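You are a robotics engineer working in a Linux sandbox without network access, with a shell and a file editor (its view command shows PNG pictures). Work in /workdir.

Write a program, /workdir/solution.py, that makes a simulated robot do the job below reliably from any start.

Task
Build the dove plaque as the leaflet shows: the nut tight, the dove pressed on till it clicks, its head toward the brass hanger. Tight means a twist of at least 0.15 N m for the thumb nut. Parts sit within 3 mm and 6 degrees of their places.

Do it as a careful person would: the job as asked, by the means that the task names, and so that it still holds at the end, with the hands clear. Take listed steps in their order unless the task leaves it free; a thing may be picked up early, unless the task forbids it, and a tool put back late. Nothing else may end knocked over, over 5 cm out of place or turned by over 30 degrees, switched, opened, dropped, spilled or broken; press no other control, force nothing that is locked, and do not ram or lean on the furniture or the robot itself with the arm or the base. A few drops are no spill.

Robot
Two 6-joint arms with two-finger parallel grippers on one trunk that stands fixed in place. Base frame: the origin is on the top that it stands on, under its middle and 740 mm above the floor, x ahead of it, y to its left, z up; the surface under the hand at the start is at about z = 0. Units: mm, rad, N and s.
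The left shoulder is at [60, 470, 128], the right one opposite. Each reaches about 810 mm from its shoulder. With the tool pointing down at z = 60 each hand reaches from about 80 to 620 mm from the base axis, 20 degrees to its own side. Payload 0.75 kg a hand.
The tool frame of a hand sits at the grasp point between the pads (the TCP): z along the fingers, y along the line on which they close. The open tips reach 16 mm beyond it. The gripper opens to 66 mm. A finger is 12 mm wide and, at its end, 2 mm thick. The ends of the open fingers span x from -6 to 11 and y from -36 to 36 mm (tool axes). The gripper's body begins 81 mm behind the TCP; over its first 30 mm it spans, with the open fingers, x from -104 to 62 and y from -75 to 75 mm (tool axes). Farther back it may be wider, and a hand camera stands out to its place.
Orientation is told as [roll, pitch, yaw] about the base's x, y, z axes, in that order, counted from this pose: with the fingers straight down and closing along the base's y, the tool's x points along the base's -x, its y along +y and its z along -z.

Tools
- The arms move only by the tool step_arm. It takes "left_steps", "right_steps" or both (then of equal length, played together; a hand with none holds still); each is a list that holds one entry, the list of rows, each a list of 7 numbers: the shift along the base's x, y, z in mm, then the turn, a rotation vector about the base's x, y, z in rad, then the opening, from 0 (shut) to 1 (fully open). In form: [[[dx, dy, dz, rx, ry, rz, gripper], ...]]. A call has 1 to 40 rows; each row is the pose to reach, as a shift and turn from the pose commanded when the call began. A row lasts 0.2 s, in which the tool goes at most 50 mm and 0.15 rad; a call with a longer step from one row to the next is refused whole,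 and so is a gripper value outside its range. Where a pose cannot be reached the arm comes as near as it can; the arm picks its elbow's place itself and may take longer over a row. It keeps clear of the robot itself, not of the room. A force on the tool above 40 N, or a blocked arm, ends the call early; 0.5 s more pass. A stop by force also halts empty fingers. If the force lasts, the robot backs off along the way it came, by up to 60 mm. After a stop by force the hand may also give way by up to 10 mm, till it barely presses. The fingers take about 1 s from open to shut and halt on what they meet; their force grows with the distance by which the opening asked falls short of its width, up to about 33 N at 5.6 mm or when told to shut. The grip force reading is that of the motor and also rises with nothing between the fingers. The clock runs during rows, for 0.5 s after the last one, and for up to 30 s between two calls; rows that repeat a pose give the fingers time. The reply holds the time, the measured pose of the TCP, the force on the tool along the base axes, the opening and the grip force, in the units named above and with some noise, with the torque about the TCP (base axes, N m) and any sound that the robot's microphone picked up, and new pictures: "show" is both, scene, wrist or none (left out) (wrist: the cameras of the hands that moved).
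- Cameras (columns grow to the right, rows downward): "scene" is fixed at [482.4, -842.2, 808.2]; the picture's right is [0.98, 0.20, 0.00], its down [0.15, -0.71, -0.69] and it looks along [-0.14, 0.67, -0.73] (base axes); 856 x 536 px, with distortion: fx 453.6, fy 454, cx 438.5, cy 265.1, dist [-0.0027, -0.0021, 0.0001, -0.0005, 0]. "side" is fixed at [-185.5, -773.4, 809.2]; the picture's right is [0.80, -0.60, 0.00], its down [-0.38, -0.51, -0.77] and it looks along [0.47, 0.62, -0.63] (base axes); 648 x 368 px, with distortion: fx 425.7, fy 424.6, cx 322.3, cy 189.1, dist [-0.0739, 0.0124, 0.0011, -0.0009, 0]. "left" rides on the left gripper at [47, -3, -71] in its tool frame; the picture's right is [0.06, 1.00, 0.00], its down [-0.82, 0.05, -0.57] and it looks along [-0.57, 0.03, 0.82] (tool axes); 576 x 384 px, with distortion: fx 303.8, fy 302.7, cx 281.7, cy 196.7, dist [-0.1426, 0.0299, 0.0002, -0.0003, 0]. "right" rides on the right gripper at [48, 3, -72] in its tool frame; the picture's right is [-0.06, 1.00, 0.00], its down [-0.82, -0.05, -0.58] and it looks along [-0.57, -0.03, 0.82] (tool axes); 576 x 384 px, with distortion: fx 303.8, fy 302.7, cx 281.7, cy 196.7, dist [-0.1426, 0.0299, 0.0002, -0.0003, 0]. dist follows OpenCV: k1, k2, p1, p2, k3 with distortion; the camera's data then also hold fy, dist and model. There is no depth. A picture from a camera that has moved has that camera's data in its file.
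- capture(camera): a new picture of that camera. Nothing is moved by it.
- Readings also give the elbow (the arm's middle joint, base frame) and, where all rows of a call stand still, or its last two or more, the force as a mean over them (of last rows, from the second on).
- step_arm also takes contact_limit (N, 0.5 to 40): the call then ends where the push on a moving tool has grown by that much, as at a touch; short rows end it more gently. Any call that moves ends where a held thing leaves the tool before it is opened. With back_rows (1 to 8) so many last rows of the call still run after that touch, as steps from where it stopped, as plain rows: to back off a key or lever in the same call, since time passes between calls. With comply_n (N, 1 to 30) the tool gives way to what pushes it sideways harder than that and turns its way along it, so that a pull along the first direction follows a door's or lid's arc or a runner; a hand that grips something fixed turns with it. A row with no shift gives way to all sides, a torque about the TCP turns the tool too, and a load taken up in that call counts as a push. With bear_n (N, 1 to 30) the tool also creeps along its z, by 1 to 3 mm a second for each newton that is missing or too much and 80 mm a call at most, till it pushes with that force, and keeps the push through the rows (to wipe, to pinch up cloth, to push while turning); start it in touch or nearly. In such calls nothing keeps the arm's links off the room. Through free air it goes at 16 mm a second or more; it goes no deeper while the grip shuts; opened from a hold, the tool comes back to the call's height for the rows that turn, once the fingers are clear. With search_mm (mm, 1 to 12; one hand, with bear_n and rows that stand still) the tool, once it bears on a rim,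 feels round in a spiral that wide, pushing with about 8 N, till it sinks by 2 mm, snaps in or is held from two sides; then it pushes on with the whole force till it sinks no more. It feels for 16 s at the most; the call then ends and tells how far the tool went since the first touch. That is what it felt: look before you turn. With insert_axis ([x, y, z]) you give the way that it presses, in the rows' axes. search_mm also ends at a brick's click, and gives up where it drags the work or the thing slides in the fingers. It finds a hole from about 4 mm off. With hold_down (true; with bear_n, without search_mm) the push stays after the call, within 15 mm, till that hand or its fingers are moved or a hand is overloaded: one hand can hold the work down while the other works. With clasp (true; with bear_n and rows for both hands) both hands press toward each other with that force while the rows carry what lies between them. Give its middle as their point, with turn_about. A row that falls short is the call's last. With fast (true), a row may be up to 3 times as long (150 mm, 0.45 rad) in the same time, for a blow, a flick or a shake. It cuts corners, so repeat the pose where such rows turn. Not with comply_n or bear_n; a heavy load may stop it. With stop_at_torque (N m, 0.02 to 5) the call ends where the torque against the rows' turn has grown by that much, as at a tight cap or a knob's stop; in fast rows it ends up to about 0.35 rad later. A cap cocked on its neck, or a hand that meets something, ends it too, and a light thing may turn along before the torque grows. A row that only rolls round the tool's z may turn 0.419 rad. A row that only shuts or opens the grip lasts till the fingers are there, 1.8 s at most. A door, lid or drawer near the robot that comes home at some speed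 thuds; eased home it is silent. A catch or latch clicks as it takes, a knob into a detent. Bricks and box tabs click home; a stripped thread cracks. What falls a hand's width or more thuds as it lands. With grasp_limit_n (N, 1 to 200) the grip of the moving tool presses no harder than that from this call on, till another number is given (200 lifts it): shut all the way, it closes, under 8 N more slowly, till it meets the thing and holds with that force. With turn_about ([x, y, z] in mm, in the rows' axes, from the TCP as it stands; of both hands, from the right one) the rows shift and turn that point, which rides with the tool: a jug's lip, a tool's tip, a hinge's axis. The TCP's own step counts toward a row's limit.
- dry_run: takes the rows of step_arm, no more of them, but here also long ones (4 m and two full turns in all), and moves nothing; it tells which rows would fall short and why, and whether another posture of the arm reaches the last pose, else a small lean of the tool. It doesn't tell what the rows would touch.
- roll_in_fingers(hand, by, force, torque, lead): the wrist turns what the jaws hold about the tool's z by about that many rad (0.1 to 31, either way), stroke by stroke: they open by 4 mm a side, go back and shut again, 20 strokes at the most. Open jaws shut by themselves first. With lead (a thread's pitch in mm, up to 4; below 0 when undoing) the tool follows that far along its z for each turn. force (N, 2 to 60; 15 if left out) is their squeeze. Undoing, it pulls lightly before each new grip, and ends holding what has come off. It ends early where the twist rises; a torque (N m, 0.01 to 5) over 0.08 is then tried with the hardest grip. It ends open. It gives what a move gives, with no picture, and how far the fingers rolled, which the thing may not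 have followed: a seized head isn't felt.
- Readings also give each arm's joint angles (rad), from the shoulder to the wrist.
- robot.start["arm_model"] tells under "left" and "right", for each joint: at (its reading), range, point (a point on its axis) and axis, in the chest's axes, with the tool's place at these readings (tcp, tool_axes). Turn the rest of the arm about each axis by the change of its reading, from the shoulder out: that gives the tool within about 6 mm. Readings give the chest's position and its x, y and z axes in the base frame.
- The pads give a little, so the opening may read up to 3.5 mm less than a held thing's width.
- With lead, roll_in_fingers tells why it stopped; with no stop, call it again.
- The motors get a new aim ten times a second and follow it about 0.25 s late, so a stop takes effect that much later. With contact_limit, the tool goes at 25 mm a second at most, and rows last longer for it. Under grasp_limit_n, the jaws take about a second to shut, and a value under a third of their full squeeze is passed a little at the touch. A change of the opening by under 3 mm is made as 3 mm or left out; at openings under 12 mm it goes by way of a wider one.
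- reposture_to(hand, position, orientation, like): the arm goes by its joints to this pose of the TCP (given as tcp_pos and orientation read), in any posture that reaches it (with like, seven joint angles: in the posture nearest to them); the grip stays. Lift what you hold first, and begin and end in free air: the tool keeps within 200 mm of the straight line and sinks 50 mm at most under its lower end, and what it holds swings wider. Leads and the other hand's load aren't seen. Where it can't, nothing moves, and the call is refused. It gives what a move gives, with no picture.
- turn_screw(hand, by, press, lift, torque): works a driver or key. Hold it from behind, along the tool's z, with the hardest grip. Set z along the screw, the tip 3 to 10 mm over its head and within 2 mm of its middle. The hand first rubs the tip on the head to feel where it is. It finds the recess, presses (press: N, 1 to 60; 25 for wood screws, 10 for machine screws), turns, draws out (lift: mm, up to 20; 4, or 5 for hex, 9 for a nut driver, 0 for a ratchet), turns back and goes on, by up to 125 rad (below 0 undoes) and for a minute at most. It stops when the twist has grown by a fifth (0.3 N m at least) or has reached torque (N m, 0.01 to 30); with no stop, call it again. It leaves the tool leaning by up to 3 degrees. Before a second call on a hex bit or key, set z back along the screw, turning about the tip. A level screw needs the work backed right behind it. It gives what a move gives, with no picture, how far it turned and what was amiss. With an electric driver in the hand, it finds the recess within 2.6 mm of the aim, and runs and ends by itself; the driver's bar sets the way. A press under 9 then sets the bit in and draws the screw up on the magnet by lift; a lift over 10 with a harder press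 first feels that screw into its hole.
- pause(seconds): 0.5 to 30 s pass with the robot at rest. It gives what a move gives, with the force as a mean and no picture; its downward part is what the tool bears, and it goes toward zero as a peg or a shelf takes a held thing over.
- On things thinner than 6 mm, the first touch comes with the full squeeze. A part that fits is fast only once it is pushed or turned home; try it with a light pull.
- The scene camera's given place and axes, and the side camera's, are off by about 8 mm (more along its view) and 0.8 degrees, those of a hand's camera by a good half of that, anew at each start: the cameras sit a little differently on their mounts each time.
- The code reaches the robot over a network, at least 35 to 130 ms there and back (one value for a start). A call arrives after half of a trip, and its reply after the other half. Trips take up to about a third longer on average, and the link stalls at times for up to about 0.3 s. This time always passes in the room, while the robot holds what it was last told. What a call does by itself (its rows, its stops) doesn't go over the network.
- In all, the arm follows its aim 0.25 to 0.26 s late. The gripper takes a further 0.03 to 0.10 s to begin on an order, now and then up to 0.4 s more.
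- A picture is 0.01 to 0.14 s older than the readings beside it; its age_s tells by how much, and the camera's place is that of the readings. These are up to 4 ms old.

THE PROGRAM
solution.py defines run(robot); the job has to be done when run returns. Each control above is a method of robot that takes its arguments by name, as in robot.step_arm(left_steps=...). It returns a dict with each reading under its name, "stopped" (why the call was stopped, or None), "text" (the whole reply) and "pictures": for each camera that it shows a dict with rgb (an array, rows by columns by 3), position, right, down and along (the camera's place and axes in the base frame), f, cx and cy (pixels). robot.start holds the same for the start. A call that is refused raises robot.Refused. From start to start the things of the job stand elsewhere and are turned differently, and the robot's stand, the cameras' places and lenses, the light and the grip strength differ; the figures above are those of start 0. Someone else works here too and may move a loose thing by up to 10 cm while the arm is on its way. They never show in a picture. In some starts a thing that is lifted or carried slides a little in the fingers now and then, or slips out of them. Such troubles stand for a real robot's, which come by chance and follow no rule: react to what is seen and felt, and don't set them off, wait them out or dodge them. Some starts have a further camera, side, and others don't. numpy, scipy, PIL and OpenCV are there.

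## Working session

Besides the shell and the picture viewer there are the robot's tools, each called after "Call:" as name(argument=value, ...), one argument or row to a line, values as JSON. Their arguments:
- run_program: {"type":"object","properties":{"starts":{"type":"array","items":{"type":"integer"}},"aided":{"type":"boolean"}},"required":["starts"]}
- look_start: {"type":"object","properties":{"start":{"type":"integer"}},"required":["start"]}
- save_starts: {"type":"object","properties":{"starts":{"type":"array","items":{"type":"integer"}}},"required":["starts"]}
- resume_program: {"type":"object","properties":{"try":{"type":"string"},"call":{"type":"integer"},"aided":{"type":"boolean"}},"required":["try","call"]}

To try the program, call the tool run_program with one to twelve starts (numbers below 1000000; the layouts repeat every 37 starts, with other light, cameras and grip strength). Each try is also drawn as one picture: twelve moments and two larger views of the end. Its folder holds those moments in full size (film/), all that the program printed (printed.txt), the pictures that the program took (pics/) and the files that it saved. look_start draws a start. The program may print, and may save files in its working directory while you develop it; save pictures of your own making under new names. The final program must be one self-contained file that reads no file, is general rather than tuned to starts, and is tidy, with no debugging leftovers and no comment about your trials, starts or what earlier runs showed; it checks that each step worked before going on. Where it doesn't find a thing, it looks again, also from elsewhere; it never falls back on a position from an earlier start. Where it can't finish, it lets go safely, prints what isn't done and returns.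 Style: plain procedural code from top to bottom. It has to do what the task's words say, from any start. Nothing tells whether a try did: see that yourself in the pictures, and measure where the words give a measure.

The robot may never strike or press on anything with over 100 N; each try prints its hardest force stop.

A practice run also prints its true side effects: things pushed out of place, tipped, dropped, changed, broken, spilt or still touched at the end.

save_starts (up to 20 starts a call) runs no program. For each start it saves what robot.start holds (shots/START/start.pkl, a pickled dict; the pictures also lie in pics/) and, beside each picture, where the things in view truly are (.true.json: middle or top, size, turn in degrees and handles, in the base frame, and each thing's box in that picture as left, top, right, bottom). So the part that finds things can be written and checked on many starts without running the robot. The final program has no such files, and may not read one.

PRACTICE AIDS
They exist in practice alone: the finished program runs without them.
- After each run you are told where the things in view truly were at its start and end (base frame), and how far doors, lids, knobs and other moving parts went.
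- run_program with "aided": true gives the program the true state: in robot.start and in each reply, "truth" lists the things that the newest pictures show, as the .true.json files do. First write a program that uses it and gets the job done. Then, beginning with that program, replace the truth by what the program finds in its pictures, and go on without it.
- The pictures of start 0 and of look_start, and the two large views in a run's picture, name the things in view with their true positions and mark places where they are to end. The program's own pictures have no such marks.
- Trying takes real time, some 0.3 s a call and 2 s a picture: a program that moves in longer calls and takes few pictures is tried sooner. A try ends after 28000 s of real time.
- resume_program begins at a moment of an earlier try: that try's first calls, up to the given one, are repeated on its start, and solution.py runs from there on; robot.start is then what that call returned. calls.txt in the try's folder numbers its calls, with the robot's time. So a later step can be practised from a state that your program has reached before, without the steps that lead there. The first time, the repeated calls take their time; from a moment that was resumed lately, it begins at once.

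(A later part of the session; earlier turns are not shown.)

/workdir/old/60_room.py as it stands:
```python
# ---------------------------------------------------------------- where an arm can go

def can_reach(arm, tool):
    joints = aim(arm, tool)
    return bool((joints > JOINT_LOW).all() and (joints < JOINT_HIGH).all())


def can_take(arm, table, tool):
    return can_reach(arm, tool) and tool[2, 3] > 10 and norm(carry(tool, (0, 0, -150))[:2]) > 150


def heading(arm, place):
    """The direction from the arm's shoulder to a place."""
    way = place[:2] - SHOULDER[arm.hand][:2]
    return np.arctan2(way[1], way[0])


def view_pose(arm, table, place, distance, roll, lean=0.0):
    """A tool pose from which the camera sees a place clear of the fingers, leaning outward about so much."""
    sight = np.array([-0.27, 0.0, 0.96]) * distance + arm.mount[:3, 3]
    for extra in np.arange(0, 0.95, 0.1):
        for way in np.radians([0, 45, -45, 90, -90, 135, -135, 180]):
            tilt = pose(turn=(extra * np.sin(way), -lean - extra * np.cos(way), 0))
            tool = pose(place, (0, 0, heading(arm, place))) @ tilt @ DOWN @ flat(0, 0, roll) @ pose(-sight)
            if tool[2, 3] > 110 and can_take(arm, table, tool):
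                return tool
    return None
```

```bash
cd /workdir && cat src/40_vision.py src/50_arms.py
```

```text
# ---------------------------------------------------------------- pictures

# A finger's outline as the hand camera sees it, in tool axes with y counted from the pad's face:
# its near edge, the corners of its tip and its far edge.
FINGER_EDGES = np.array([[(14.36, 14.9, -14.0), (8.3, 2.05, 16.0)], [(8.3, 0.25, 16.2), (-1.3, 0.0, 15.75)],
                         [(-1.3, 0.0, 15.75), (-15.7, 3.96, -24.0)]])
FINGER_COVER = np.array([(30, 70, -42), (23, 30, -38), (19, 19, -28), (15.2, 14.9, -14), (12.2, 8.5, 1), (9.3, 2, 17),
                         (9.3, -0.6, 17), (-1.8, -0.8, 17), (-8.5, 1.2, -4), (-15.7, 3.2, -24), (-24, 4, -50),
                         (-24, 3, -80), (0, 70, -80), (25, 70, -60)])


def project(picture, points):
    """The pixels of points given in the camera's axes."""
    k1, k2, p1, p2, k3 = picture["dist"]
    depth = np.maximum(points[..., 2], 5.0)
    x, y = np.clip(points[..., 0] / depth, -3, 3), np.clip(points[..., 1] / depth, -3, 3)
    r2 = x * x + y * y
    gain = 1 + r2 * (k1 + r2 * (k2 + r2 * k3))
    return np.stack([picture["f"] * (x * gain + 2 * p1 * x * y + p2 * (r2 + 2 * x * x)) + picture["cx"],
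                     picture["fy"] * (y * gain + p1 * (r2 + 2 * y * y) + 2 * p2 * x * y) + picture["cy"]], -1)


def sample(image, pixels, outside=0, smooth=True):
    """The image's values at a table of pixels."""
    pixels = pixels.astype(np.float32)
    return cv2.remap(image, pixels[..., 0], pixels[..., 1], cv2.INTER_LINEAR if smooth else cv2.INTER_NEAREST,
                     borderValue=(outside,) * 4)


def fill(image, pixels, value):
    cv2.fillPoly(image, [np.round(pixels * 16).astype(np.int32)], value, shift=4)


def camera_axes(picture):
    """The camera's pose as a picture tells it."""
    left, _, right = np.linalg.svd(np.array([picture["right"], picture["down"], picture["along"]]).T)
    result = pose(picture["position"])
    result[:3, :3] = left @ right
    return result


def finger_mask(picture, mount, gap):
    mask = np.zeros(picture["rgb"].shape[:2], np.uint8)
    outline = np.vstack([np.linspace(a, b, 4, endpoint=False)
                         for a, b in zip(FINGER_COVER, np.roll(FINGER_COVER, -1, axis=0))])
    for side in (1, -1):
        fill(mask, project(picture, carry(inv(mount), (outline + (0, gap / 2, 0)) * (1, side, 1))), 1)
    return mask > 0


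def ramp(values, zero, one):
    return np.clip((values - zero) / (one - zero), 0, 1)


def recoloured(shot, rgb):
    return Record(**{**vars(shot), "rgb": rgb})


def yellowness(shot):
    """The picture as a measure that is high on gold, whatever it mirrors and also where it glints."""
    red, green, blue = np.log(shot.rgb + 20).transpose(2, 0, 1)
    yellow = ramp(2 * green - red - blue, 0.1, 0.5)
    return np.dstack([50 * np.minimum(yellow + ramp(shot.rgb[..., 1], 205, 245), 1)] * 3)


def colour_maps(shot):
    """For each tone, how much each pixel looks like it (0 to 1); under FINGER, what is hidden."""
    if shot.maps is None:
        red, green, blue = np.log(cv2.GaussianBlur(shot.rgb, (0, 0), 0.7) + 6).transpose(2, 0, 1)
        warmth, purple = (red - blue) / 2, red + blue - 2 * green
        table = (abs(warmth - 0.31) < 0.19) & (abs(purple - 0.03) < 0.12) & (red > 4.0) & ~shot.fingers
        small = cv2.resize(np.dstack([warmth * table, purple * table, green * table, table]).astype(np.float32),
                           None, fx=0.125, fy=0.125, interpolation=cv2.INTER_AREA)
        small = cv2.GaussianBlur(small, (0, 0), 4) + 0.02 * cv2.GaussianBlur(small, (0, 0), 16)
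        small += 1e-3 * np.array([0.3, 0.02, 4.55, 1], np.float32)
        near = cv2.resize(small[..., :3] / small[..., 3:], shot.fingers.shape[::-1])
        cooler, purple, brighter = near[..., 0] - warmth, purple - near[..., 1], green - near[..., 2]
        lit = ramp(red, 3.4, 3.8)
        grain = cv2.GaussianBlur(abs(cv2.GaussianBlur(green, (0, 0), 1) - cv2.GaussianBlur(green, (0, 0), 2)), (0, 0), 1.5)
        brown = ramp(abs(cooler), 0.14, 0.08) * ramp(abs(purple), 0.14, 0.08)
        shot.maps = {
            TABLE: brown * ramp(grain, 0.016, 0.008),
            NOT_TABLE: 1 - brown * ramp(brighter, 0.25, 0.12),
            BLUE: ramp(warmth, -0.05, -0.2) * ramp(blue, 3.6, 4.0),
            WHITE: ramp(cooler, 0.06, 0.14) * ramp(brighter, 0.15, 0.35) * ramp(warmth, -0.15, -0.05),
            GOLD: ramp(purple - ramp(brighter, 0.08, 0.3) * 0.3, -0.14, -0.3) * lit * ramp(warmth, -0.1, 0.0),
            RED: ramp(purple, 0.25, 0.5) * lit,
            FINGER: np.maximum(shot.fingers, ramp(np.maximum(red, blue) - near[..., 2], -0.3, -0.55)
                               * ramp(warmth, 0.25, 0.15)).astype(np.float32),
        }
    return shot.maps


# ---------------------------------------------------------------- fitting models to edges

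def render(shot, scene):
    """Paints a scene, a list of (model, pose in the camera's axes), as labels, layer by layer from below.

    Prism number n shows as 2n + 2 on its walls and 2n + 3 on its top; 0 is the table, 1 a finger.
    """
    labels = np.zeros(shot.fingers.shape, np.uint8)
    prisms = [(part, frame) for model, frame in scene for part in model]
    floors = carry(inv(scene[0][1]), [frame[:3, 3] for _, frame in prisms])[:, 2]
    tops = np.round(floors + [part.top for part, _ in prisms], 2)
    levels = np.unique(tops)
    for below, level in zip([-np.inf, *levels], levels):
        faces = []
        for number, (part, frame) in enumerate(prisms):
            if floors[number] + part.bottom < level + 0.01 and tops[number] >= level:
                heights = np.clip(np.array([below, level]) - floors[number], part.bottom, part.top)
                low, high = (project(shot.picture, carry(frame, np.insert(part.corners, 2, z, axis=1))) for z in heights)
                if np.ptp(heights) > 0.02:
                    walls = np.stack([low, np.roll(low, -1, axis=0), np.roll(high, -1, axis=0), high], axis=1)
                    for wall in np.round(walls * 16).astype(np.int32):
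                        cv2.fillConvexPoly(labels, wall, 2 * number + 2, shift=4)
                if tops[number] == level:
                    faces.append((high, 2 * number + 3))
        for outline, label in faces:
            fill(labels, outline, label)
    labels[shot.fingers] = 1
    tones = np.array([TABLE, FINGER] + [part.tone for part, _ in prisms for _ in range(2)])
    colours = np.where((np.arange(len(tones)) % 2 == 1)[:, None], TOP_COLOUR[tones], WALL_COLOUR[tones])
    return labels, tones, colours


def edge_pixels(picture, frame, points, ways):
    """The pixels of edge points and the normals there that point out of the shape."""
    pixels = project(picture, carry(frame, points))
    along = project(picture, carry(frame, points + 0.1 * ways)) - pixels
    along /= np.maximum(norm(along, axis=1), 1e-9)[:, None]
    return pixels, np.c_[-along[:, 1], along[:, 0]]


def visible_edges(shot, scene, numbers):
    """The edge points of some things of a scene that should show, in the first one's axes, with the change of colour there.

    The walls of gold mirror what lies before them, so their foot is of no use on blue.
    """
    labels, tones, colours = render(shot, scene)
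    prisms = [(part, frame, index in numbers) for index, (model, frame) in enumerate(scene) for part in model]
    found = []
    for number, (part, frame, wanted) in enumerate(prisms):
        for z, label in ((part.top, 2 * number + 3), (part.bottom, 2 * number + 2)):
            if not (wanted and part.sharp) or (label % 2 == 0 and part.top == part.bottom):
                continue
            points, ways = np.insert(part.points, 2, z, axis=1), np.insert(part.ways, 2, 0, axis=1)
            pixels, normals = edge_pixels(shot.picture, frame, points, ways)
            around = sample(labels, pixels[:, None] + normals[:, None] * np.array([-2.6, -1.5, 1.5, 2.8])[:, None],
                            outside=1, smooth=False)
            inner, outer = around[:, 1], around[:, 2]
            use = (inner == label) & (around[:, 0] // 2 == number + 1) & (outer != label) & (outer == around[:, 3])
            use &= (outer != 1) & (tones[outer] != STEEL) & (outer != 2 * number + 3)
            if part.tone == GOLD:
                use &= (tones[outer] != GOLD) & ((tones[outer] != BLUE) | (label % 2 == 1))
            change = colours[outer] - colours[inner]
            change /= np.maximum(norm(change, axis=1), 1e-9)[:, None]
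            change[(tones[outer] == GOLD) | (part.tone == GOLD)] = 0
            own = inv(scene[numbers[0]][1]) @ frame
            found.append((carry(own, points[use]), ways[use] @ own[:3, :3].T, change[use]))
    return [np.concatenate(column) for column in zip(*found)]


def find_edges(image, pixels, normals, change, reach):
    """Looks along each normal for the edge whose colour changes as expected; gives its offset and strength."""
    steps = np.arange(-reach - 2, reach + 2.01, 0.5)
    profiles = sample(image, pixels[:, None] + normals[:, None] * steps[:, None])
    slopes = 2 * gaussian_filter1d(profiles, 1.4, axis=1, order=1)[:, 3:-3]
    steps = steps[3:-3]
    size = norm(slopes, axis=2) + 1e-6
    agreement = np.where(change.any(axis=1)[:, None], np.einsum("nsc,nc->ns", slopes, change) / size, 1)
    strength = size * ramp(agreement, -0.1, 0.4)
    peaks = (strength[:, 1:-1] >= strength[:, :-2]) & (strength[:, 1:-1] > strength[:, 2:])
    merit = peaks * np.sqrt(strength[:, 1:-1]) * np.exp(-0.5 * (steps[1:-1] / (reach + 1)) ** 2)
    best, rows = merit.argmax(axis=1) + 1, np.arange(len(pixels))
    before, peak, after = (strength[rows, best + k] for k in (-1, 0, 1))
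    offset = steps[best] + 0.25 * (before - after) / np.minimum(before - 2 * peak + after, -1e-6)
    return offset, peak * (merit.max(axis=1) > 0)


def leash(spread, pivot=(0, 0, 0)):
    """The information matrix of a pose that may be off by these shifts and turns about a pivot."""
    lever = np.eye(6)
    lever[:3, 3:] = np.cross(pivot, np.eye(3))
    return lever.T @ np.diag(1 / np.asarray(spread, float) ** 2) @ lever


def fit_edges(shot, edges, frame, prior, stiffness, reach):
    """Moves a pose, held toward a prior, till the edge points lie on the picture's edges.

    Gives the pose, the share of the points that have found their edge, and the information matrix.
    """
    points, ways, change = edges
    pixels, normals = edge_pixels(shot.picture, frame, points, ways)
    offset, strength = find_edges(shot.rgb, pixels, normals, change, reach)
    goals, weight = pixels + normals * offset[:, None], ramp(strength, 3, 9)
    nudges = np.diag([0.01] * 3 + [0.0001] * 3)

    def misses(trial):
        return ((project(shot.picture, carry(trial, points)) - goals) * normals).sum(axis=1)

    miss = misses(frame)
    slopes = np.array([(misses(frame @ from_six(nudge)) - miss) / nudge.max() for nudge in nudges]).T
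    for scale in np.geomspace(0.6 * reach, 0.2 * reach + 0.1, 6):
        trust = weight / (1 + (miss / scale) ** 2) ** 2
        information = slopes.T @ (slopes * trust[:, None])
        pull = slopes.T @ (trust * miss) + stiffness @ six(inv(prior) @ frame)
        frame = frame @ from_six(-np.linalg.solve(information + stiffness, pull))
        miss = misses(frame)
    return frame, np.mean((weight > 0.3) & (abs(miss) < 0.9)), information


def fit_thing(shot, scene, numbers, stiffness, reaches=(6, 4, 2.5, 1.5), riders=()):
    """Fits some things of a scene as one body and gives the first one's pose; the riders merely move with them."""
    scene = list(scene)
    prior = scene[numbers[0]][1]
    fit = Record(frame=prior)
    for reach in reaches:
        edges = visible_edges(shot, scene, numbers)
        if len(edges[0]) < 12:
            return Record(frame=fit.frame, share=0.0, count=0, shown=0, information=np.zeros((6, 6)))
        before = fit.frame
        fit.frame, fit.share, fit.information = fit_edges(shot, edges, before, prior, stiffness, reach)
        fit.shown, fit.count = len(edges[0]), int(fit.share * len(edges[0]))
        for number in {*numbers, *riders}:
            scene[number] = (scene[number][0], fit.frame @ inv(before) @ scene[number][1])
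    return fit


def fit_part(shot, scene, kind, frame, stiffness, reaches=(6, 4, 2.5, 1.5)):
    """Fits a thing that lies about at a pose, before a scene. This pose and the fitted one are in the base's axes."""
    fit = fit_thing(shot, scene + [(MODELS[kind], inv(shot.camera) @ frame)], [len(scene)], stiffness, reaches)
    fit.frame = shot.camera @ fit.frame
    return fit


def find_mount(shot, nominal):
    """Where the camera sits on its hand, told by where it sees the open fingers."""
    points, ways = [], []
    for side in (1, -1):
        for (start, end), count in zip((FINGER_EDGES + (0, shot.gap / 2, 0)) * (1, side, 1), (20, 8, 20)):
            points.append(start + np.linspace(0.1, 0.9, count)[:, None] * (end - start))
            ways.append(np.tile(side * (end - start) / norm(end - start), (count, 1)))
    points, ways = np.vstack(points), np.vstack(ways)
    frame = inv(nominal)
    normals = edge_pixels(shot.picture, frame, points, ways)[1]
    light = cv2.GaussianBlur(np.log(shot.rgb.max(axis=2) + 15), (0, 0), 2)
    shifts = np.mgrid[-10:10.1:1, -10:10.1:1, -18:18.1:2].reshape(3, -1).T
    pixels = project(shot.picture, carry(frame, points)[None] + shifts[:, None])
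    rise = sample(light, pixels + normals) - sample(light, pixels - normals)
    fitted = shifted(frame, shifts[np.clip(rise, -0.1, 0.1).mean(axis=1).argmax()])
    edges = points, ways, np.full((len(points), 3), 3 ** -0.5)
    brightened = recoloured(shot, 20 * np.sqrt(shot.rgb))
    for reach in (5, 3, 1.5):
        fitted, share, _ = fit_edges(brightened, edges, fitted, frame, leash([8] * 3 + [0.004] * 3), reach)
    return inv(fitted), share


# ---------------------------------------------------------------- searching from above

def sharpness(shot, points):
    """How finely a shot resolves a level surface at these points."""
    return shot.camera[2, 3] * (100 / norm(points - shot.camera[:3, 3], axis=-1)) ** 3


def overhead(shots, tone, centre, half, step, z):
    """The plane at height z from straight above, its rows running along y: where it has a tone, and where it is seen."""
    line = np.arange(-half, half + 1) * step
    x, y = np.meshgrid(centre[0] + line, centre[1] + line)
    plane = np.dstack([x, y, np.full_like(x, z)])
    match, seen, weight = np.zeros((3, *x.shape), np.float32)
    for shot in shots:
        maps, points = colour_maps(shot), carry(inv(shot.camera), plane).astype(np.float32)
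        pixels = project(shot.picture, points)
        shown = (1 - sample(maps[FINGER], pixels, outside=1)) * (points[..., 2] > 20)
        trust = shown * sharpness(shot, plane)
        match += trust * sample(maps[tone], pixels)
        weight += trust
        seen = np.maximum(seen, shown)
    return seen * match / (weight + 1e-6), seen


def template(scene, tone, yaw, half, step, rim):
    """A scene from above as two masks, each summing to 1: where a tone shows, and a rim round that."""
    image = np.zeros((2 * half + 1,) * 2, np.uint8)
    for part, frame in sorted(((part, frame) for model, frame in scene for part in model),
                              key=lambda entry: entry[0].top + entry[1][2, 3]):
        outline = carry(flat(0, 0, yaw) @ frame, np.insert(part.corners, 2, 0, axis=1))[:, :2]
        fill(image, outline / step + half, int(part.tone == tone))
    distance = cv2.distanceTransform(1 - image, cv2.DIST_L2, 3) * step
    around = (distance > rim[0]) & (distance <= rim[1])
    return (image / image.sum()).astype(np.float32), (around / around.sum()).astype(np.float32)


def search(shots, scene, tone, z, centre, radius, yaws, step, rim, by_colour=True):
    """Matches a scene's plan with the pictures round a place, by its tone or as anything but bare table.

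    Gives the best places as (score, pose).
    """
    size = max(norm(carry(frame, np.insert(part.corners, 2, 0, axis=1))[:, :2], axis=1).max()
               for model, frame in scene for part in model if part.tone == tone)
    half, reach = int((size + rim[1]) / step) + 1, int(radius / step) + 1
    match, seen = overhead(shots, tone if by_colour else NOT_TABLE, centre, half + reach, step, z)
    best = np.full((2 * reach + 1,) * 2, -1, np.float32)
    best_yaw = np.zeros_like(best)
    for yaw in yaws:
        inside, around = (cv2.matchTemplate(match, mask, cv2.TM_CCORR)
                          / (0.92 * cv2.matchTemplate(seen, mask, cv2.TM_CCORR) + 0.08)
                          for mask in template(scene, tone, yaw, half, step, rim))
        better = inside - around > best
        best[better], best_yaw[better] = (inside - around)[better], yaw
    window = np.ones((2 * int(12 / step) + 1,) * 2, np.uint8)
    rows, columns = np.nonzero((best >= cv2.dilate(best, window)) & (best > 0.15))
    places = [(best[r, c], flat(centre[0] + (c - reach) * step, centre[1] + (r - reach) * step, best_yaw[r, c]))
              for r, c in zip(rows, columns)]
    return sorted(places, key=lambda place: -place[0])


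# ---------------------------------------------------------------- moving the arms
# A joint trails its command, by its load and by its friction. An arm's record keeps how far
# each command leads at present (lead) and which way each joint went last (ways).

def true_tool(arm, joints):
    """Where the tool truly is at these readings."""
    return arm.stand @ tool_pose(arm.hand, joints + arm.errors)


def aim(arm, tool):
    """The readings at which the tool truly has this pose."""
    return wrap(joint_angles(arm.hand, inv(arm.stand) @ tool) - arm.errors)


def reach_of(arm, frame):
    return norm(frame[:2, 3] - SHOULDER[arm.hand][:2])


def trail(arm, joints, ways):
    """By how much the commands have to lead for the joints to get to these readings, going these ways."""
    reach = reach_of(arm, tool_pose(arm.hand, joints)) / 1000
    return (np.array([0, -51 * reach, -7, 0, 0, 0]) + ways * np.array([3, 3 + 35 * reach, 5, 2, 4, 2])) / 1000


def take_readings(arm, reply):
    arm.reply = reply
    arm.joints = read_joints(reply, arm.hand)
    arm.tool = true_tool(arm, arm.joints)
    arm.gap = reply[arm.hand + "_finger_gap"]
    arm.heard += str(reply.get("heard", ""))


def row_count(arm, here, there, step):
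    """In how many rows the joints get from here to there if the tool goes at most that far in each."""
    tools = [tool_pose(arm.hand, joints) for joints in np.linspace(here, there, 7)]
    strides = np.array([six(inv(a) @ b) for a, b in zip(tools, tools[1:])])
    return int(6 * max(norm(strides[:, :3], axis=1).max() / step, norm(strides[:, 3:], axis=1).max() / 0.14)) + 1


def as_rows(arm, commands):
    base = tool_pose(arm.hand, arm.joints + arm.lead)
    tools = [tool_pose(arm.hand, joints) for joints in commands]
    rows = [np.r_[tool[:3, 3] - base[:3, 3], six(tool @ inv(base))[3:], arm.grip].tolist() for tool in tools]
    return {arm.hand + "_steps": [rows]}


def note_stop(arm):
    """After a stop the command rests where the arm has come to rest."""
    arm.ways = np.zeros(6)
    arm.lead = trail(arm, arm.joints, arm.ways)


def send(arm, commands):
    """Plays joint commands, each as one row or as few as will do."""
    path = []
    for here, there in zip([arm.joints + arm.lead] + commands, commands):
        path += list(np.linspace(here, there, row_count(arm, here, there, 46) + 1)[1:])
    for first in range(0, len(path), 40):
        part = path[first:first + 40]
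        take_readings(arm, arm.robot.step_arm(**as_rows(arm, part)))
        if arm.reply["stopped"]:
            note_stop(arm)
            raise Mishap(f"the {arm.hand} arm was stopped: {arm.reply['stopped']}")
        arm.lead = part[-1] - arm.joints


def move_joints(arm, stations, step=42.0):
    """Goes through a list of readings. After a long way, where the joints have got to tells their lead anew."""
    start, commands = arm.joints, []
    surplus = np.clip(arm.lead - trail(arm, start, arm.ways), -0.008, 0.008)
    for here, there in zip([start] + stations, stations):
        ways = np.where(abs(there - here) > 0.002, np.sign(there - here), arm.ways)
        leg = np.linspace(here, there, row_count(arm, here, there, step) + 1)
        for joints in leg[1:] if ways[1] == arm.ways[1] else leg:
            commands.append(joints + trail(arm, joints, ways) + surplus * np.exp(-3 * abs(joints - start).max()))
        arm.ways = ways
    send(arm, commands + commands[-1:])
    if abs(arm.joints - start).max() > 0.4:
        usual = trail(arm, arm.joints, arm.ways)
        arm.lead = usual + np.clip(0.7 * (arm.lead - usual), -0.015, 0.015)


def move(arm, *tools, step=42.0):
    move_joints(arm, [aim(arm, tool) for tool in tools], step)


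def settle(arm, joints):
    """Brings all joints but the shoulder finely to readings close by, with a dying wiggle that frees them of friction."""
    joints = np.r_[joints[0], arm.joints[1], joints[2:]]
    arm.ways = np.zeros(6)
    usual = trail(arm, joints, arm.ways)
    swing = np.array([10, 0, -22, 10, 22, 10]) / 1000 * min(1, reach_of(arm, arm.tool) / 300)
    send(arm, [joints + usual + swing * size for size in (-0.5, 0.9, -0.82, 0.74, -0.66, 0.58, -0.5, 0.42, -0.34, 0, 0)])
    arm.lead += (usual - arm.lead) * (0.5, 0, 0.5, 0.5, 0.5, 0.5)


def hover(arm, tool, height):
    """Settles the arm about so high above a pose that the shoulder alone can then take it to."""
    joints = aim(arm, tool)
    above = joints - (0, height / reach_of(arm, tool), 0, 0, 0, 0)
    for _ in range(3):
        spare = (above[1] - arm.joints[1]) * reach_of(arm, tool)
        if not -4 < spare < 7 or abs(above - arm.joints).max() > 0.06:
            move_joints(arm, [above], step=20)
    settle(arm, joints)


def sink(arm, depth, elbow=0.0):
    """Lets the shoulder alone, which keeps the other joints as they are, take the command so much lower."""
    ways = np.r_[arm.ways[0], np.sign(depth), arm.ways[2:]]
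    start = arm.joints + arm.lead + trail(arm, arm.joints, ways) - trail(arm, arm.joints, arm.ways)
    end = start + (0, depth / reach_of(arm, arm.tool), elbow, 0, 0, 0)
    arm.ways = ways
    send(arm, list(np.linspace(start, end, int(abs(depth) / 5) + 2)))


def lower(arm, depth, nudges):
    """Sinks the tool so far, with at most so many nudges more where it falls short; tells how much of the way is left."""
    goal = arm.tool[2, 3] - depth
    if depth > 10:
        sink(arm, depth - 6)
    if arm.tool[2, 3] > goal + 0.5:
        sink(arm, min(arm.tool[2, 3] - goal, 10))
    for _ in range(nudges):
        if arm.tool[2, 3] > goal + 0.8:
            sink(arm, 0.0035 * reach_of(arm, arm.tool))
    return arm.tool[2, 3] - goal


def turn_wrist(arm, turns):
    """Lets the wrist alone turn the command through these rotation vectors in tool axes."""
    wrist = tool_pose(arm.hand, arm.joints + arm.lead) @ pose((0, 0, -HAND_LENGTH))
    send(arm, [joint_angles(arm.hand, wrist @ pose(turn=turn) @ pose((0, 0, HAND_LENGTH))) for turn in turns])


def set_grip(arm, gap):
    arm.grip = min(1.0, gap / 66)
    send(arm, [arm.joints + arm.lead])


def make_shot(arm, picture):
    """A picture from the arm's camera with all that is known about it."""
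    return Record(picture=picture, rgb=picture["rgb"].astype(np.float32), arm=arm, joints=arm.joints, gap=arm.gap,
                  camera=arm.tool @ arm.mount, fingers=finger_mask(picture, arm.mount, arm.gap), maps=None)


def look(arm):
    return make_shot(arm, arm.robot.capture(camera=arm.hand)["pictures"][arm.hand])


def new_arm(robot, hand):
    picture = robot.start["pictures"][hand]
    arm = Record(robot=robot, hand=hand, errors=np.zeros(6), stand=np.eye(4), ways=np.zeros(6), grip=1.0, held=None,
                 heard="")
    take_readings(arm, robot.start)
    arm.lead = trail(arm, arm.joints, arm.ways)
    arm.mount = inv(tool_pose(hand, arm.joints)) @ camera_axes(picture)
    arm.mount, share = find_mount(make_shot(arm, picture), arm.mount)
    return arm
```

```bash
cd /workdir && cat src/60_room.py src/70_find.py
```

```text
# ---------------------------------------------------------------- where an arm can go
# Between two places an arm rises, draws in to a ring round its own foot, where nothing tall
# stands, swings round there and reaches out again.

TRAVEL_HEIGHT = 105.0
RING = 250.0
POLE_RADIUS, POLE_FOOT_RADIUS = 33.0, 52.0
LEAFLET_SLOPE, LEAFLET_HEIGHT, LEAFLET_TO_WALL = np.radians(30), 275.0, 200.0
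# The hand as balls in tool axes, each as (x, y, z, radius).
HAND_BALLS = np.array([(3, 0, 0, 24), (0, 22, -45, 27), (0, -22, -45, 27), (0, 45, -100, 32), (0, -45, -100, 32),
                       (38, 0, -85, 27), (-40, 0, -110, 35), (-78, 0, -100, 29), (-78, 0, -130, 30),
                       (0, 0, -150, 48), (0, 0, -200, 40)], float)


def inward(arm):
    """The way round, 1 or -1, in which the arm swings from straight ahead toward the middle."""
    return -np.sign(SHOULDER[arm.hand][1])


def heading(arm, place):
    """The direction from the arm's shoulder to a place."""
    way = place[:2] - SHOULDER[arm.hand][:2]
    return np.arctan2(way[1], way[0])


def polar(arm, bearing, reach, z):
    """The pose at this bearing and reach from the arm's shoulder, its x pointing outward."""
    return flat(*SHOULDER[arm.hand][:2], bearing) @ pose((reach, 0, z))


def leaflet_gap(table, points):
    """How far points are from the leaflet and from the wall behind it."""
    if table.leaflet is None:
        return np.full(len(points), np.inf)
    x, y, z = carry(inv(table.leaflet), points).T
    front = z * np.sin(LEAFLET_SLOPE) - x * np.cos(LEAFLET_SLOPE)
    return np.minimum(np.max([front, abs(y) - table.leaflet_width / 2, z - LEAFLET_HEIGHT], axis=0), LEAFLET_TO_WALL - x)


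def can_take(arm, table, tool, spare=0.0):
    """Whether the joints can give the tool this pose, clear of the trunk's pole, the leaflet and the wall."""
    joints = aim(arm, tool)
    if (joints < JOINT_LOW + spare).any() or (joints > JOINT_HIGH - spare).any():
        return False
    centres, radii = carry(tool, HAND_BALLS[:, :3]), HAND_BALLS[:, 3] + 100 * spare
    pole_gap = norm(centres[:, :2], axis=1) - np.where(centres[:, 2] < 60, POLE_FOOT_RADIUS, POLE_RADIUS)
    forearm = np.linspace(SHOULDER[arm.hand][:2], centres[-1, :2], 30)
    wrist = carry(inv(polar(arm, heading(arm, tool[:3, 3]), 0, 0)), centres[-1])
    return bool((np.minimum(pole_gap, leaflet_gap(table, centres)) > radii).all()
                and norm(forearm, axis=1).min() > POLE_RADIUS + 35 and wrist[0] > 80)


def line(arm, joints, shift):
    """The readings along a straight shift of the tool from where it is at these readings, drawn in where that is too far."""
    start, count = true_tool(arm, joints), int(norm(shift) / 60) + 1
    stations = []
    for share in np.arange(1, count + 1) / count:
        tool = shifted(start, np.multiply(shift, share))
        while aim(arm, tool)[2] < JOINT_LOW[2]:
            tool = shifted(tool, -2 * polar(arm, heading(arm, tool[:3, 3]), 0, 0)[:3, 0])
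        stations.append(np.clip(joints + wrap(aim(arm, tool) - joints), JOINT_LOW, JOINT_HIGH))
    return stations


def way_up(arm, joints):
    rise = TRAVEL_HEIGHT - true_tool(arm, joints)[2, 3]
    return [joints] + (line(arm, joints, (0, 0, rise)) if rise > 8 else [])


def way_in(arm, joints):
    middle = true_tool(arm, joints) @ pose((0, 0, -100))
    return line(arm, joints, polar(arm, heading(arm, middle[:3, 3]), RING, middle[2, 3])[:3, 3] - middle[:3, 3])


def route(arm, table, joints):
    """The readings along a safe way to these."""
    up, down = way_up(arm, arm.joints), way_up(arm, joints)
    direct = [true_tool(arm, between) for between in np.linspace(up[-1], down[-1], 11)]
    near = apart(direct[0], direct[-1]) < 160 or max(reach_of(arm, tool) for tool in direct) < RING + 40
    if not (near and all(can_take(arm, table, tool) for tool in direct[1:-1])):
        up, down = up + way_in(arm, up[-1]), down + way_in(arm, down[-1])
    return up[1:] + down[::-1]


def clears_itself(arm, table, tool):
    """Whether the robot lets the hand get to a pose close to its own body."""
    if reach_of(arm, tool) > 210 and norm(tool[:2, 3]) > 170:
        return True
    return "fall short" not in arm.robot.dry_run(**as_rows(arm, route(arm, table, aim(arm, tool))))["text"]


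def park(arm, table):
    rest = polar(arm, 0.6 * inward(arm), 210, 170) @ DOWN
    if apart(arm.tool, rest) > 30 or arm.tool[2, 3] < TRAVEL_HEIGHT:
        move_joints(arm, route(arm, table, aim(arm, rest)))


def travel(arm, table, tool, above=0.0):
    """Takes the hand to a pose, or so far above it, after the other hand has left the middle of the table."""
    if abs(arm.other.tool[1, 3]) < 330:
        park(arm.other, table)
    move_joints(arm, route(arm, table, line(arm, aim(arm, tool), (0, 0, above))[-1]))


def view_pose(arm, table, place, distance, roll, lean):
    """A tool pose from which the camera sees a place clear of the fingers, leaning outward about so much."""
    sight = np.array([-0.27, 0.0, 0.96]) * distance + arm.mount[:3, 3]
    for extra in np.arange(0, 0.95, 0.1):
        for way in np.radians([0, 180, 45, -45, 90, -90]):
            tilt = pose(turn=(extra * np.sin(way), -lean - extra * np.cos(way), 0))
            tool = pose(place, (0, 0, heading(arm, place))) @ tilt @ DOWN @ flat(0, 0, roll) @ pose(-sight)
            if tool[2, 3] > 110 and can_take(arm, table, tool, 0.1):
                return tool
    return None


def circles(kind, frame):
    """A footprint on the table, as rows of x, y and radius."""
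    along, radii = np.array(FOOTPRINTS[kind], float).T
    return np.c_[frame[:2, 3] + np.outer(along, frame[:2, 0]), radii]


def gap_between(first, second):
    return (norm(first[:, None, :2] - second[:, :2], axis=2) - first[:, 2:] - second[:, 2]).min()


def in_the_way(things, footprint, gap):
    """The things that come nearer to a footprint than that."""
    return [thing for thing in things if gap_between(footprint, circles(thing.kind, thing.frame)) < gap]


def has_room(table, footprint, gap):
    """Whether a footprint lies on the table top, that far from its edge, the leaflet and the pole."""
    edge = [cv2.pointPolygonTest(table.outline, (float(x), float(y)), True) for x, y, _ in footprint]
    room = [edge, leaflet_gap(table, footprint * (1, 1, 0)), norm(footprint[:, :2], axis=1) - POLE_FOOT_RADIUS]
    return bool((np.min(room, axis=0) > footprint[:, 2] + gap).all())


# ---------------------------------------------------------------- finding the things

SURVEY_CENTRE, SURVEY_RADIUS = (300, 0), 700


def plate_scene(table, frame=np.eye(4)):
    """The plate at a pose, with what has been put on it."""
    return [(MODELS["plate"], frame)] + [(MODELS[thing.kind], frame @ thing.seat) for thing in table.fitted]


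def fit_plate(shot, table, frame, spread, reaches, others=()):
    """Fits the plate by its own edges and, once the disc hides its teeth, by those of the plainer things on it."""
    scene = plate_scene(table, inv(shot.camera) @ frame)
    helpers = [number for number, thing in enumerate(table.fitted, 1) if thing.kind != "long ray" and len(table.fitted) > 12]
    return fit_thing(shot, scene + list(others), [0] + helpers, leash(spread), reaches, riders=range(len(scene)))


def stripes_agree(shot, frame):
    """Whether the stripes that should be white at this pose of the plate are paler than the others."""
    points = [[carry(flat(0, 0, k * SLOT_ANGLE), (r, 0, PLATE_TOP)) for r in range(63, 90, 3)] for k in range(12)]
    pixels = project(shot.picture, carry(inv(shot.camera) @ frame, points))
    maps = colour_maps(shot)
    shown = 1 - sample(np.maximum(maps[FINGER], maps[BLUE]), pixels, outside=1) + 1e-6
    paleness = sample(shot.rgb[..., 2] / (shot.rgb[..., 0] + 5), pixels)
    return np.average(paleness[::2], weights=shown[::2]) >= np.average(paleness[1::2], weights=shown[1::2])


def see_plate(shot, table, others=(), rough=False):
    """Fits the plate in a shot, searching round its last place if need be. Its yaw is told within a sixth of a turn."""
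    spread = [30, 30, 30, 0.1, 0.1, 0.1] if rough else [10, 10, 3, 0.01, 0.01, 0.1]

    def fits():
        if not rough:
            yield fit_plate(shot, table, table.plate, spread, (7, 5, 3, 1.5), others)
        yaws = yaw_of(table.plate) + np.radians(np.arange(-15, 15, 3))
        for _, frame in search([shot], plate_scene(table), BLUE, PLATE_TOP, table.plate[:2, 3], 130, yaws, 2, (0, 12))[:3]:
            if not stripes_agree(shot, frame):
                frame = frame @ flat(0, 0, np.copysign(SLOT_ANGLE, yaw_of(inv(frame) @ table.plate)))
            yield fit_plate(shot, table, frame, spread, (7, 7, 7, 5, 3, 1.5), others)

    passable = []
    for fit in fits():
        if fit.count > 60 and fit.share > (0.7 if rough else 0.55):
            passable.append(fit)
            if fit.share > 0.75:
                break
    return max(passable, key=lambda fit: fit.share, default=None)


def watch_plate(shot, table, others=()):
    """Notes where a shot shows the plate; gives its pose with the height and tilt that the arm's errors lend it."""
    fit = see_plate(shot, table, others=others)
    if fit is None:
        raise Lost("the back plate is not where it was")
    print("  plate", shot.n, "share %.2f n %d" % (fit.share, fit.count), six(inv(table.plate) @ shot.camera @ fit.frame) * K6)  # DEV
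    table.plate = levelled(shot.camera @ fit.frame)
    return shot.camera @ fit.frame


def plate_views(arm, table):
    """Looks at the plate from many sides; gives the readings and the fit of each view."""
    views = []
    for roll, distance, lean in ((-2.4, 260, 0), (-1.2, 380, 0.55), (0, 430, 0.55), (1.2, 380, 0.55), (2.9, 400, 1.1),
                                 (2.4, 240, 0), (0, 260, 0)):
        tool = view_pose(arm, table, table.plate[:3, 3], distance, roll, lean)
        if tool is not None:
            travel(arm, table, tool)
            shot = look(arm)
            fit = see_plate(shot, table, rough=True)
            if fit:
                table.plate = levelled(shot.camera @ fit.frame)
                views.append((arm, shot.joints, fit))
    return views


def corrected(arm, values):
    """An arm's stand, joint errors and camera mount, changed by 17 numbers."""
    stand = pose(SHOULDER[arm.hand] + values[12:15], (*values[15:17], 0)) @ pose(-SHOULDER[arm.hand])
    return stand, values[:6], arm.mount @ from_six(values[6:12])


def calibrate(arms, table):
    """Finds how each arm's readings are off from views of the plate, which lies level on the table."""
    views = [view for arm in arms for view in plate_views(arm, table)]
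    slack = np.diag([0.3 ** 2] * 3 + [0.0015 ** 2] * 3)
    weights = [np.linalg.cholesky(inv(0.5 * inv(fit.information + 1e-6 * np.eye(6)) + slack)).T for _, _, fit in views]
    own = [0.025, 0.015, 0.015, 0.04, 0.03, 0.04] + [0.8] * 3 + [0.006] * 3 + [4, 4, 3, 0.006, 0.006]
    spread = np.array(own + own + [50, 50, 0.2])

    def misses(scaled):
        values = scaled * spread
        plate = table.plate @ flat(*values[34:])
        changes = {arm.hand: corrected(arm, part) for arm, part in zip(arms, values[:34].reshape(2, 17))}
        result = [scaled]
        for (arm, joints, fit), weight in zip(views, weights):
            stand, errors, mount = changes[arm.hand]
            result.append(weight @ six(inv(stand @ tool_pose(arm.hand, joints + errors) @ mount @ fit.frame) @ plate))
        return np.concatenate(result)

    solution = least_squares(misses, np.zeros(len(spread)))
    values = solution.x * spread
    print("calibration", len(views), "cost %.1f" % solution.cost, norm(solution.fun[37:].reshape(-1, 6), axis=1))  # DEV
    if solution.cost > 12 * len(views) or min(sum(view[0] is arm for view in views) for arm in arms) < 4:
        raise Mishap("the views of the plate do not agree")
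    table.plate, table.calibrated = table.plate @ flat(*values[34:]), True
    for arm, part in zip(arms, values[:34].reshape(2, 17)):
        arm.stand, arm.errors, arm.mount = corrected(arm, part)
        take_readings(arm, arm.reply)


# For each kind of loose thing: how many there are, its tone, the height of its face and in how many turns it is sought.
KINDS = {"long ray": (6, GOLD, 10, 48), "short ray": (6, WHITE, 10, 40), "disc": (1, RED, 5, 1), "nut": (1, GOLD, 8, 1),
         "dove": (1, WHITE, 7, 40)}
LYING = leash([10, 10, 1, 0.005, 0.005, 0.2])


def best_views(shots, kind, frame):
    """The shots that show a place best, three at most."""
    outline = carry(frame, np.insert(MODELS[kind][0].corners, 2, 8, axis=1))
    shown = [1 - sample(colour_maps(shot)[FINGER], project(shot.picture, carry(inv(shot.camera), outline))[None], 1).mean()
             for shot in shots]
    merit = np.array([share ** 3 * sharpness(shot, frame[:3, 3]) for shot, share in zip(shots, shown)])
    return [shots[index] for index in np.argsort(-merit)[:3] if merit[index] >= 0.3 * merit.max()]


def sightings(shots, kind, centre, radius, step, by_colour):
    """Where things of a kind seem to lie on the table round a place, each with a merit of 1 at best."""
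    count, tone, z, turns = KINDS[kind]
    yaws = np.arange(turns) * 2 * np.pi / turns
    places = search(shots, [(MODELS[kind], np.eye(4))], tone, z, centre, radius, yaws, step, (3, 12), by_colour)
    found = []
    for score, frame in places[:3 * count + 5 if by_colour else 40]:
        fits = [fit_part(shot, [], kind, frame, LYING) for shot in best_views(shots, kind, frame)]
        found.append(Record(kind=kind, frame=max(fits, key=lambda fit: fit.count).frame,
                            merit=(score + np.mean([fit.share for fit in fits])) / 2))
    return found


def opened(mask, width):
    return cv2.morphologyEx(mask, cv2.MORPH_OPEN, cv2.getStructuringElement(cv2.MORPH_ELLIPSE, (width, width)))


def map_table(shots, table):
    """Finds the table top's outline, and the leaflet as the largest thing that stands on it."""
    half, step = SURVEY_RADIUS // 4, 4
    corner = np.array(SURVEY_CENTRE) - half * step

    def largest(mask):
        patches = cv2.findContours(mask, cv2.RETR_EXTERNAL, cv2.CHAIN_APPROX_NONE)[0]
        if not patches:
            raise Mishap("the table top and the leaflet were not made out")
        return max(patches, key=cv2.contourArea)

    bare = opened((cv2.medianBlur(overhead(shots, TABLE, SURVEY_CENTRE, half, step, 0)[0], 3) > 0.4).astype(np.uint8), 5)
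    hull = cv2.convexHull(largest(bare))
    table.outline = (hull * step + corner).astype(np.float32)
    covered = opened(cv2.fillConvexPoly(np.zeros_like(bare), hull, 1) & (1 - bare), 19)
    corners = cv2.boxPoints(cv2.minAreaRect(largest(covered))) * step + corner
    start, end = min(zip(corners, np.roll(corners, 1, axis=0)), key=lambda side: side[0][0] + side[1][0])
    table.leaflet = flat(*(start + end) / 2, np.arctan((start[0] - end[0]) / (end[1] - start[1])))
    table.leaflet_width = norm(end - start)


def still_to_fit(table, kind):
    return KINDS[kind][0] - sum(thing.kind == kind for thing in table.fitted)


def list_loose(shots, table):
    """The likeliest sightings on the table top that do not overlap, no more of a kind than are still to be fitted.

    Long rays have the first claim, since part of one looks much like a short ray.
    """
    built = [Record(kind="plate", frame=table.plate)]
    built += [Record(kind=thing.kind, frame=table.plate @ thing.seat) for thing in table.fitted]
    found, loose = [], []

    def is_missing(kind):
        return sum(thing.kind == kind for thing in loose) < still_to_fit(table, kind)

    for by_colour in (True, False):
        found += [thing for kind in KINDS if is_missing(kind)
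                  for thing in sightings(shots, kind, SURVEY_CENTRE, SURVEY_RADIUS, 3, by_colour)]
        loose.clear()
        for thing in sorted(found, key=lambda thing: -thing.merit - 0.1 * (thing.kind == "long ray")):
            footprint = circles(thing.kind, thing.frame)
            if (thing.merit > 0.62 and is_missing(thing.kind) and has_room(table, footprint, -10)
                    and not in_the_way(loose + built, footprint, -7)):
                loose.append(thing)
    return loose


def look_round(arm, table):
    """Shots of the arm's side of the table from high by its own foot; each survey takes them from other places."""
    turn = 0.3 * np.sin(2.0 * table.surveys)
    views = [(bearing, 1.0) for bearing in (0.0, 0.55, 1.1, 1.6)] + [(bearing, 0.55) for bearing in (1.7, 0.9, 0.2)]
    shots = []
    arm.grip = 1.0
    for bearing, lean in views:
        tool = polar(arm, inward(arm) * (bearing + turn), 275, 310) @ pose(turn=(0, -lean, 0)) @ DOWN @ flat(0, 0, 2.85)
        if can_take(arm, table, tool):
            travel(arm, table, tool)
            shots.append(look(arm))
    return shots


def survey(arms, table):
    """Looks over the whole table, up to three times, for the plate and for all that is still to be fitted."""
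    shots = []
    for _ in range(3):
        shots += [shot for arm in arms for shot in look_round(arm, table)]
        table.surveys += 1
        places = search(shots, plate_scene(table), BLUE, PLATE_TOP, SURVEY_CENTRE, 400, [0], 4, (40, 70))
        if not places:
            continue
        table.plate = flat(*places[0][1][:2, 3], yaw_of(table.plate))
        if not table.calibrated:
            calibrate(arms, table)
            for shot in shots:
                shot.camera = true_tool(shot.arm, shot.joints) @ shot.arm.mount
        else:
            watch_plate(best_views(shots, "plate", table.plate)[0], table)
        map_table(shots, table)
        table.loose, table.known = list_loose(shots, table), True
        print("survey", [(t.kind[:4], round(float(t.merit), 2)) for t in table.loose], six(table.leaflet))  # DEV
        if len(table.loose) == sum(still_to_fit(table, kind) for kind in KINDS):
            return
    if not table.known:
        raise Mishap("the back plate was not found")
```

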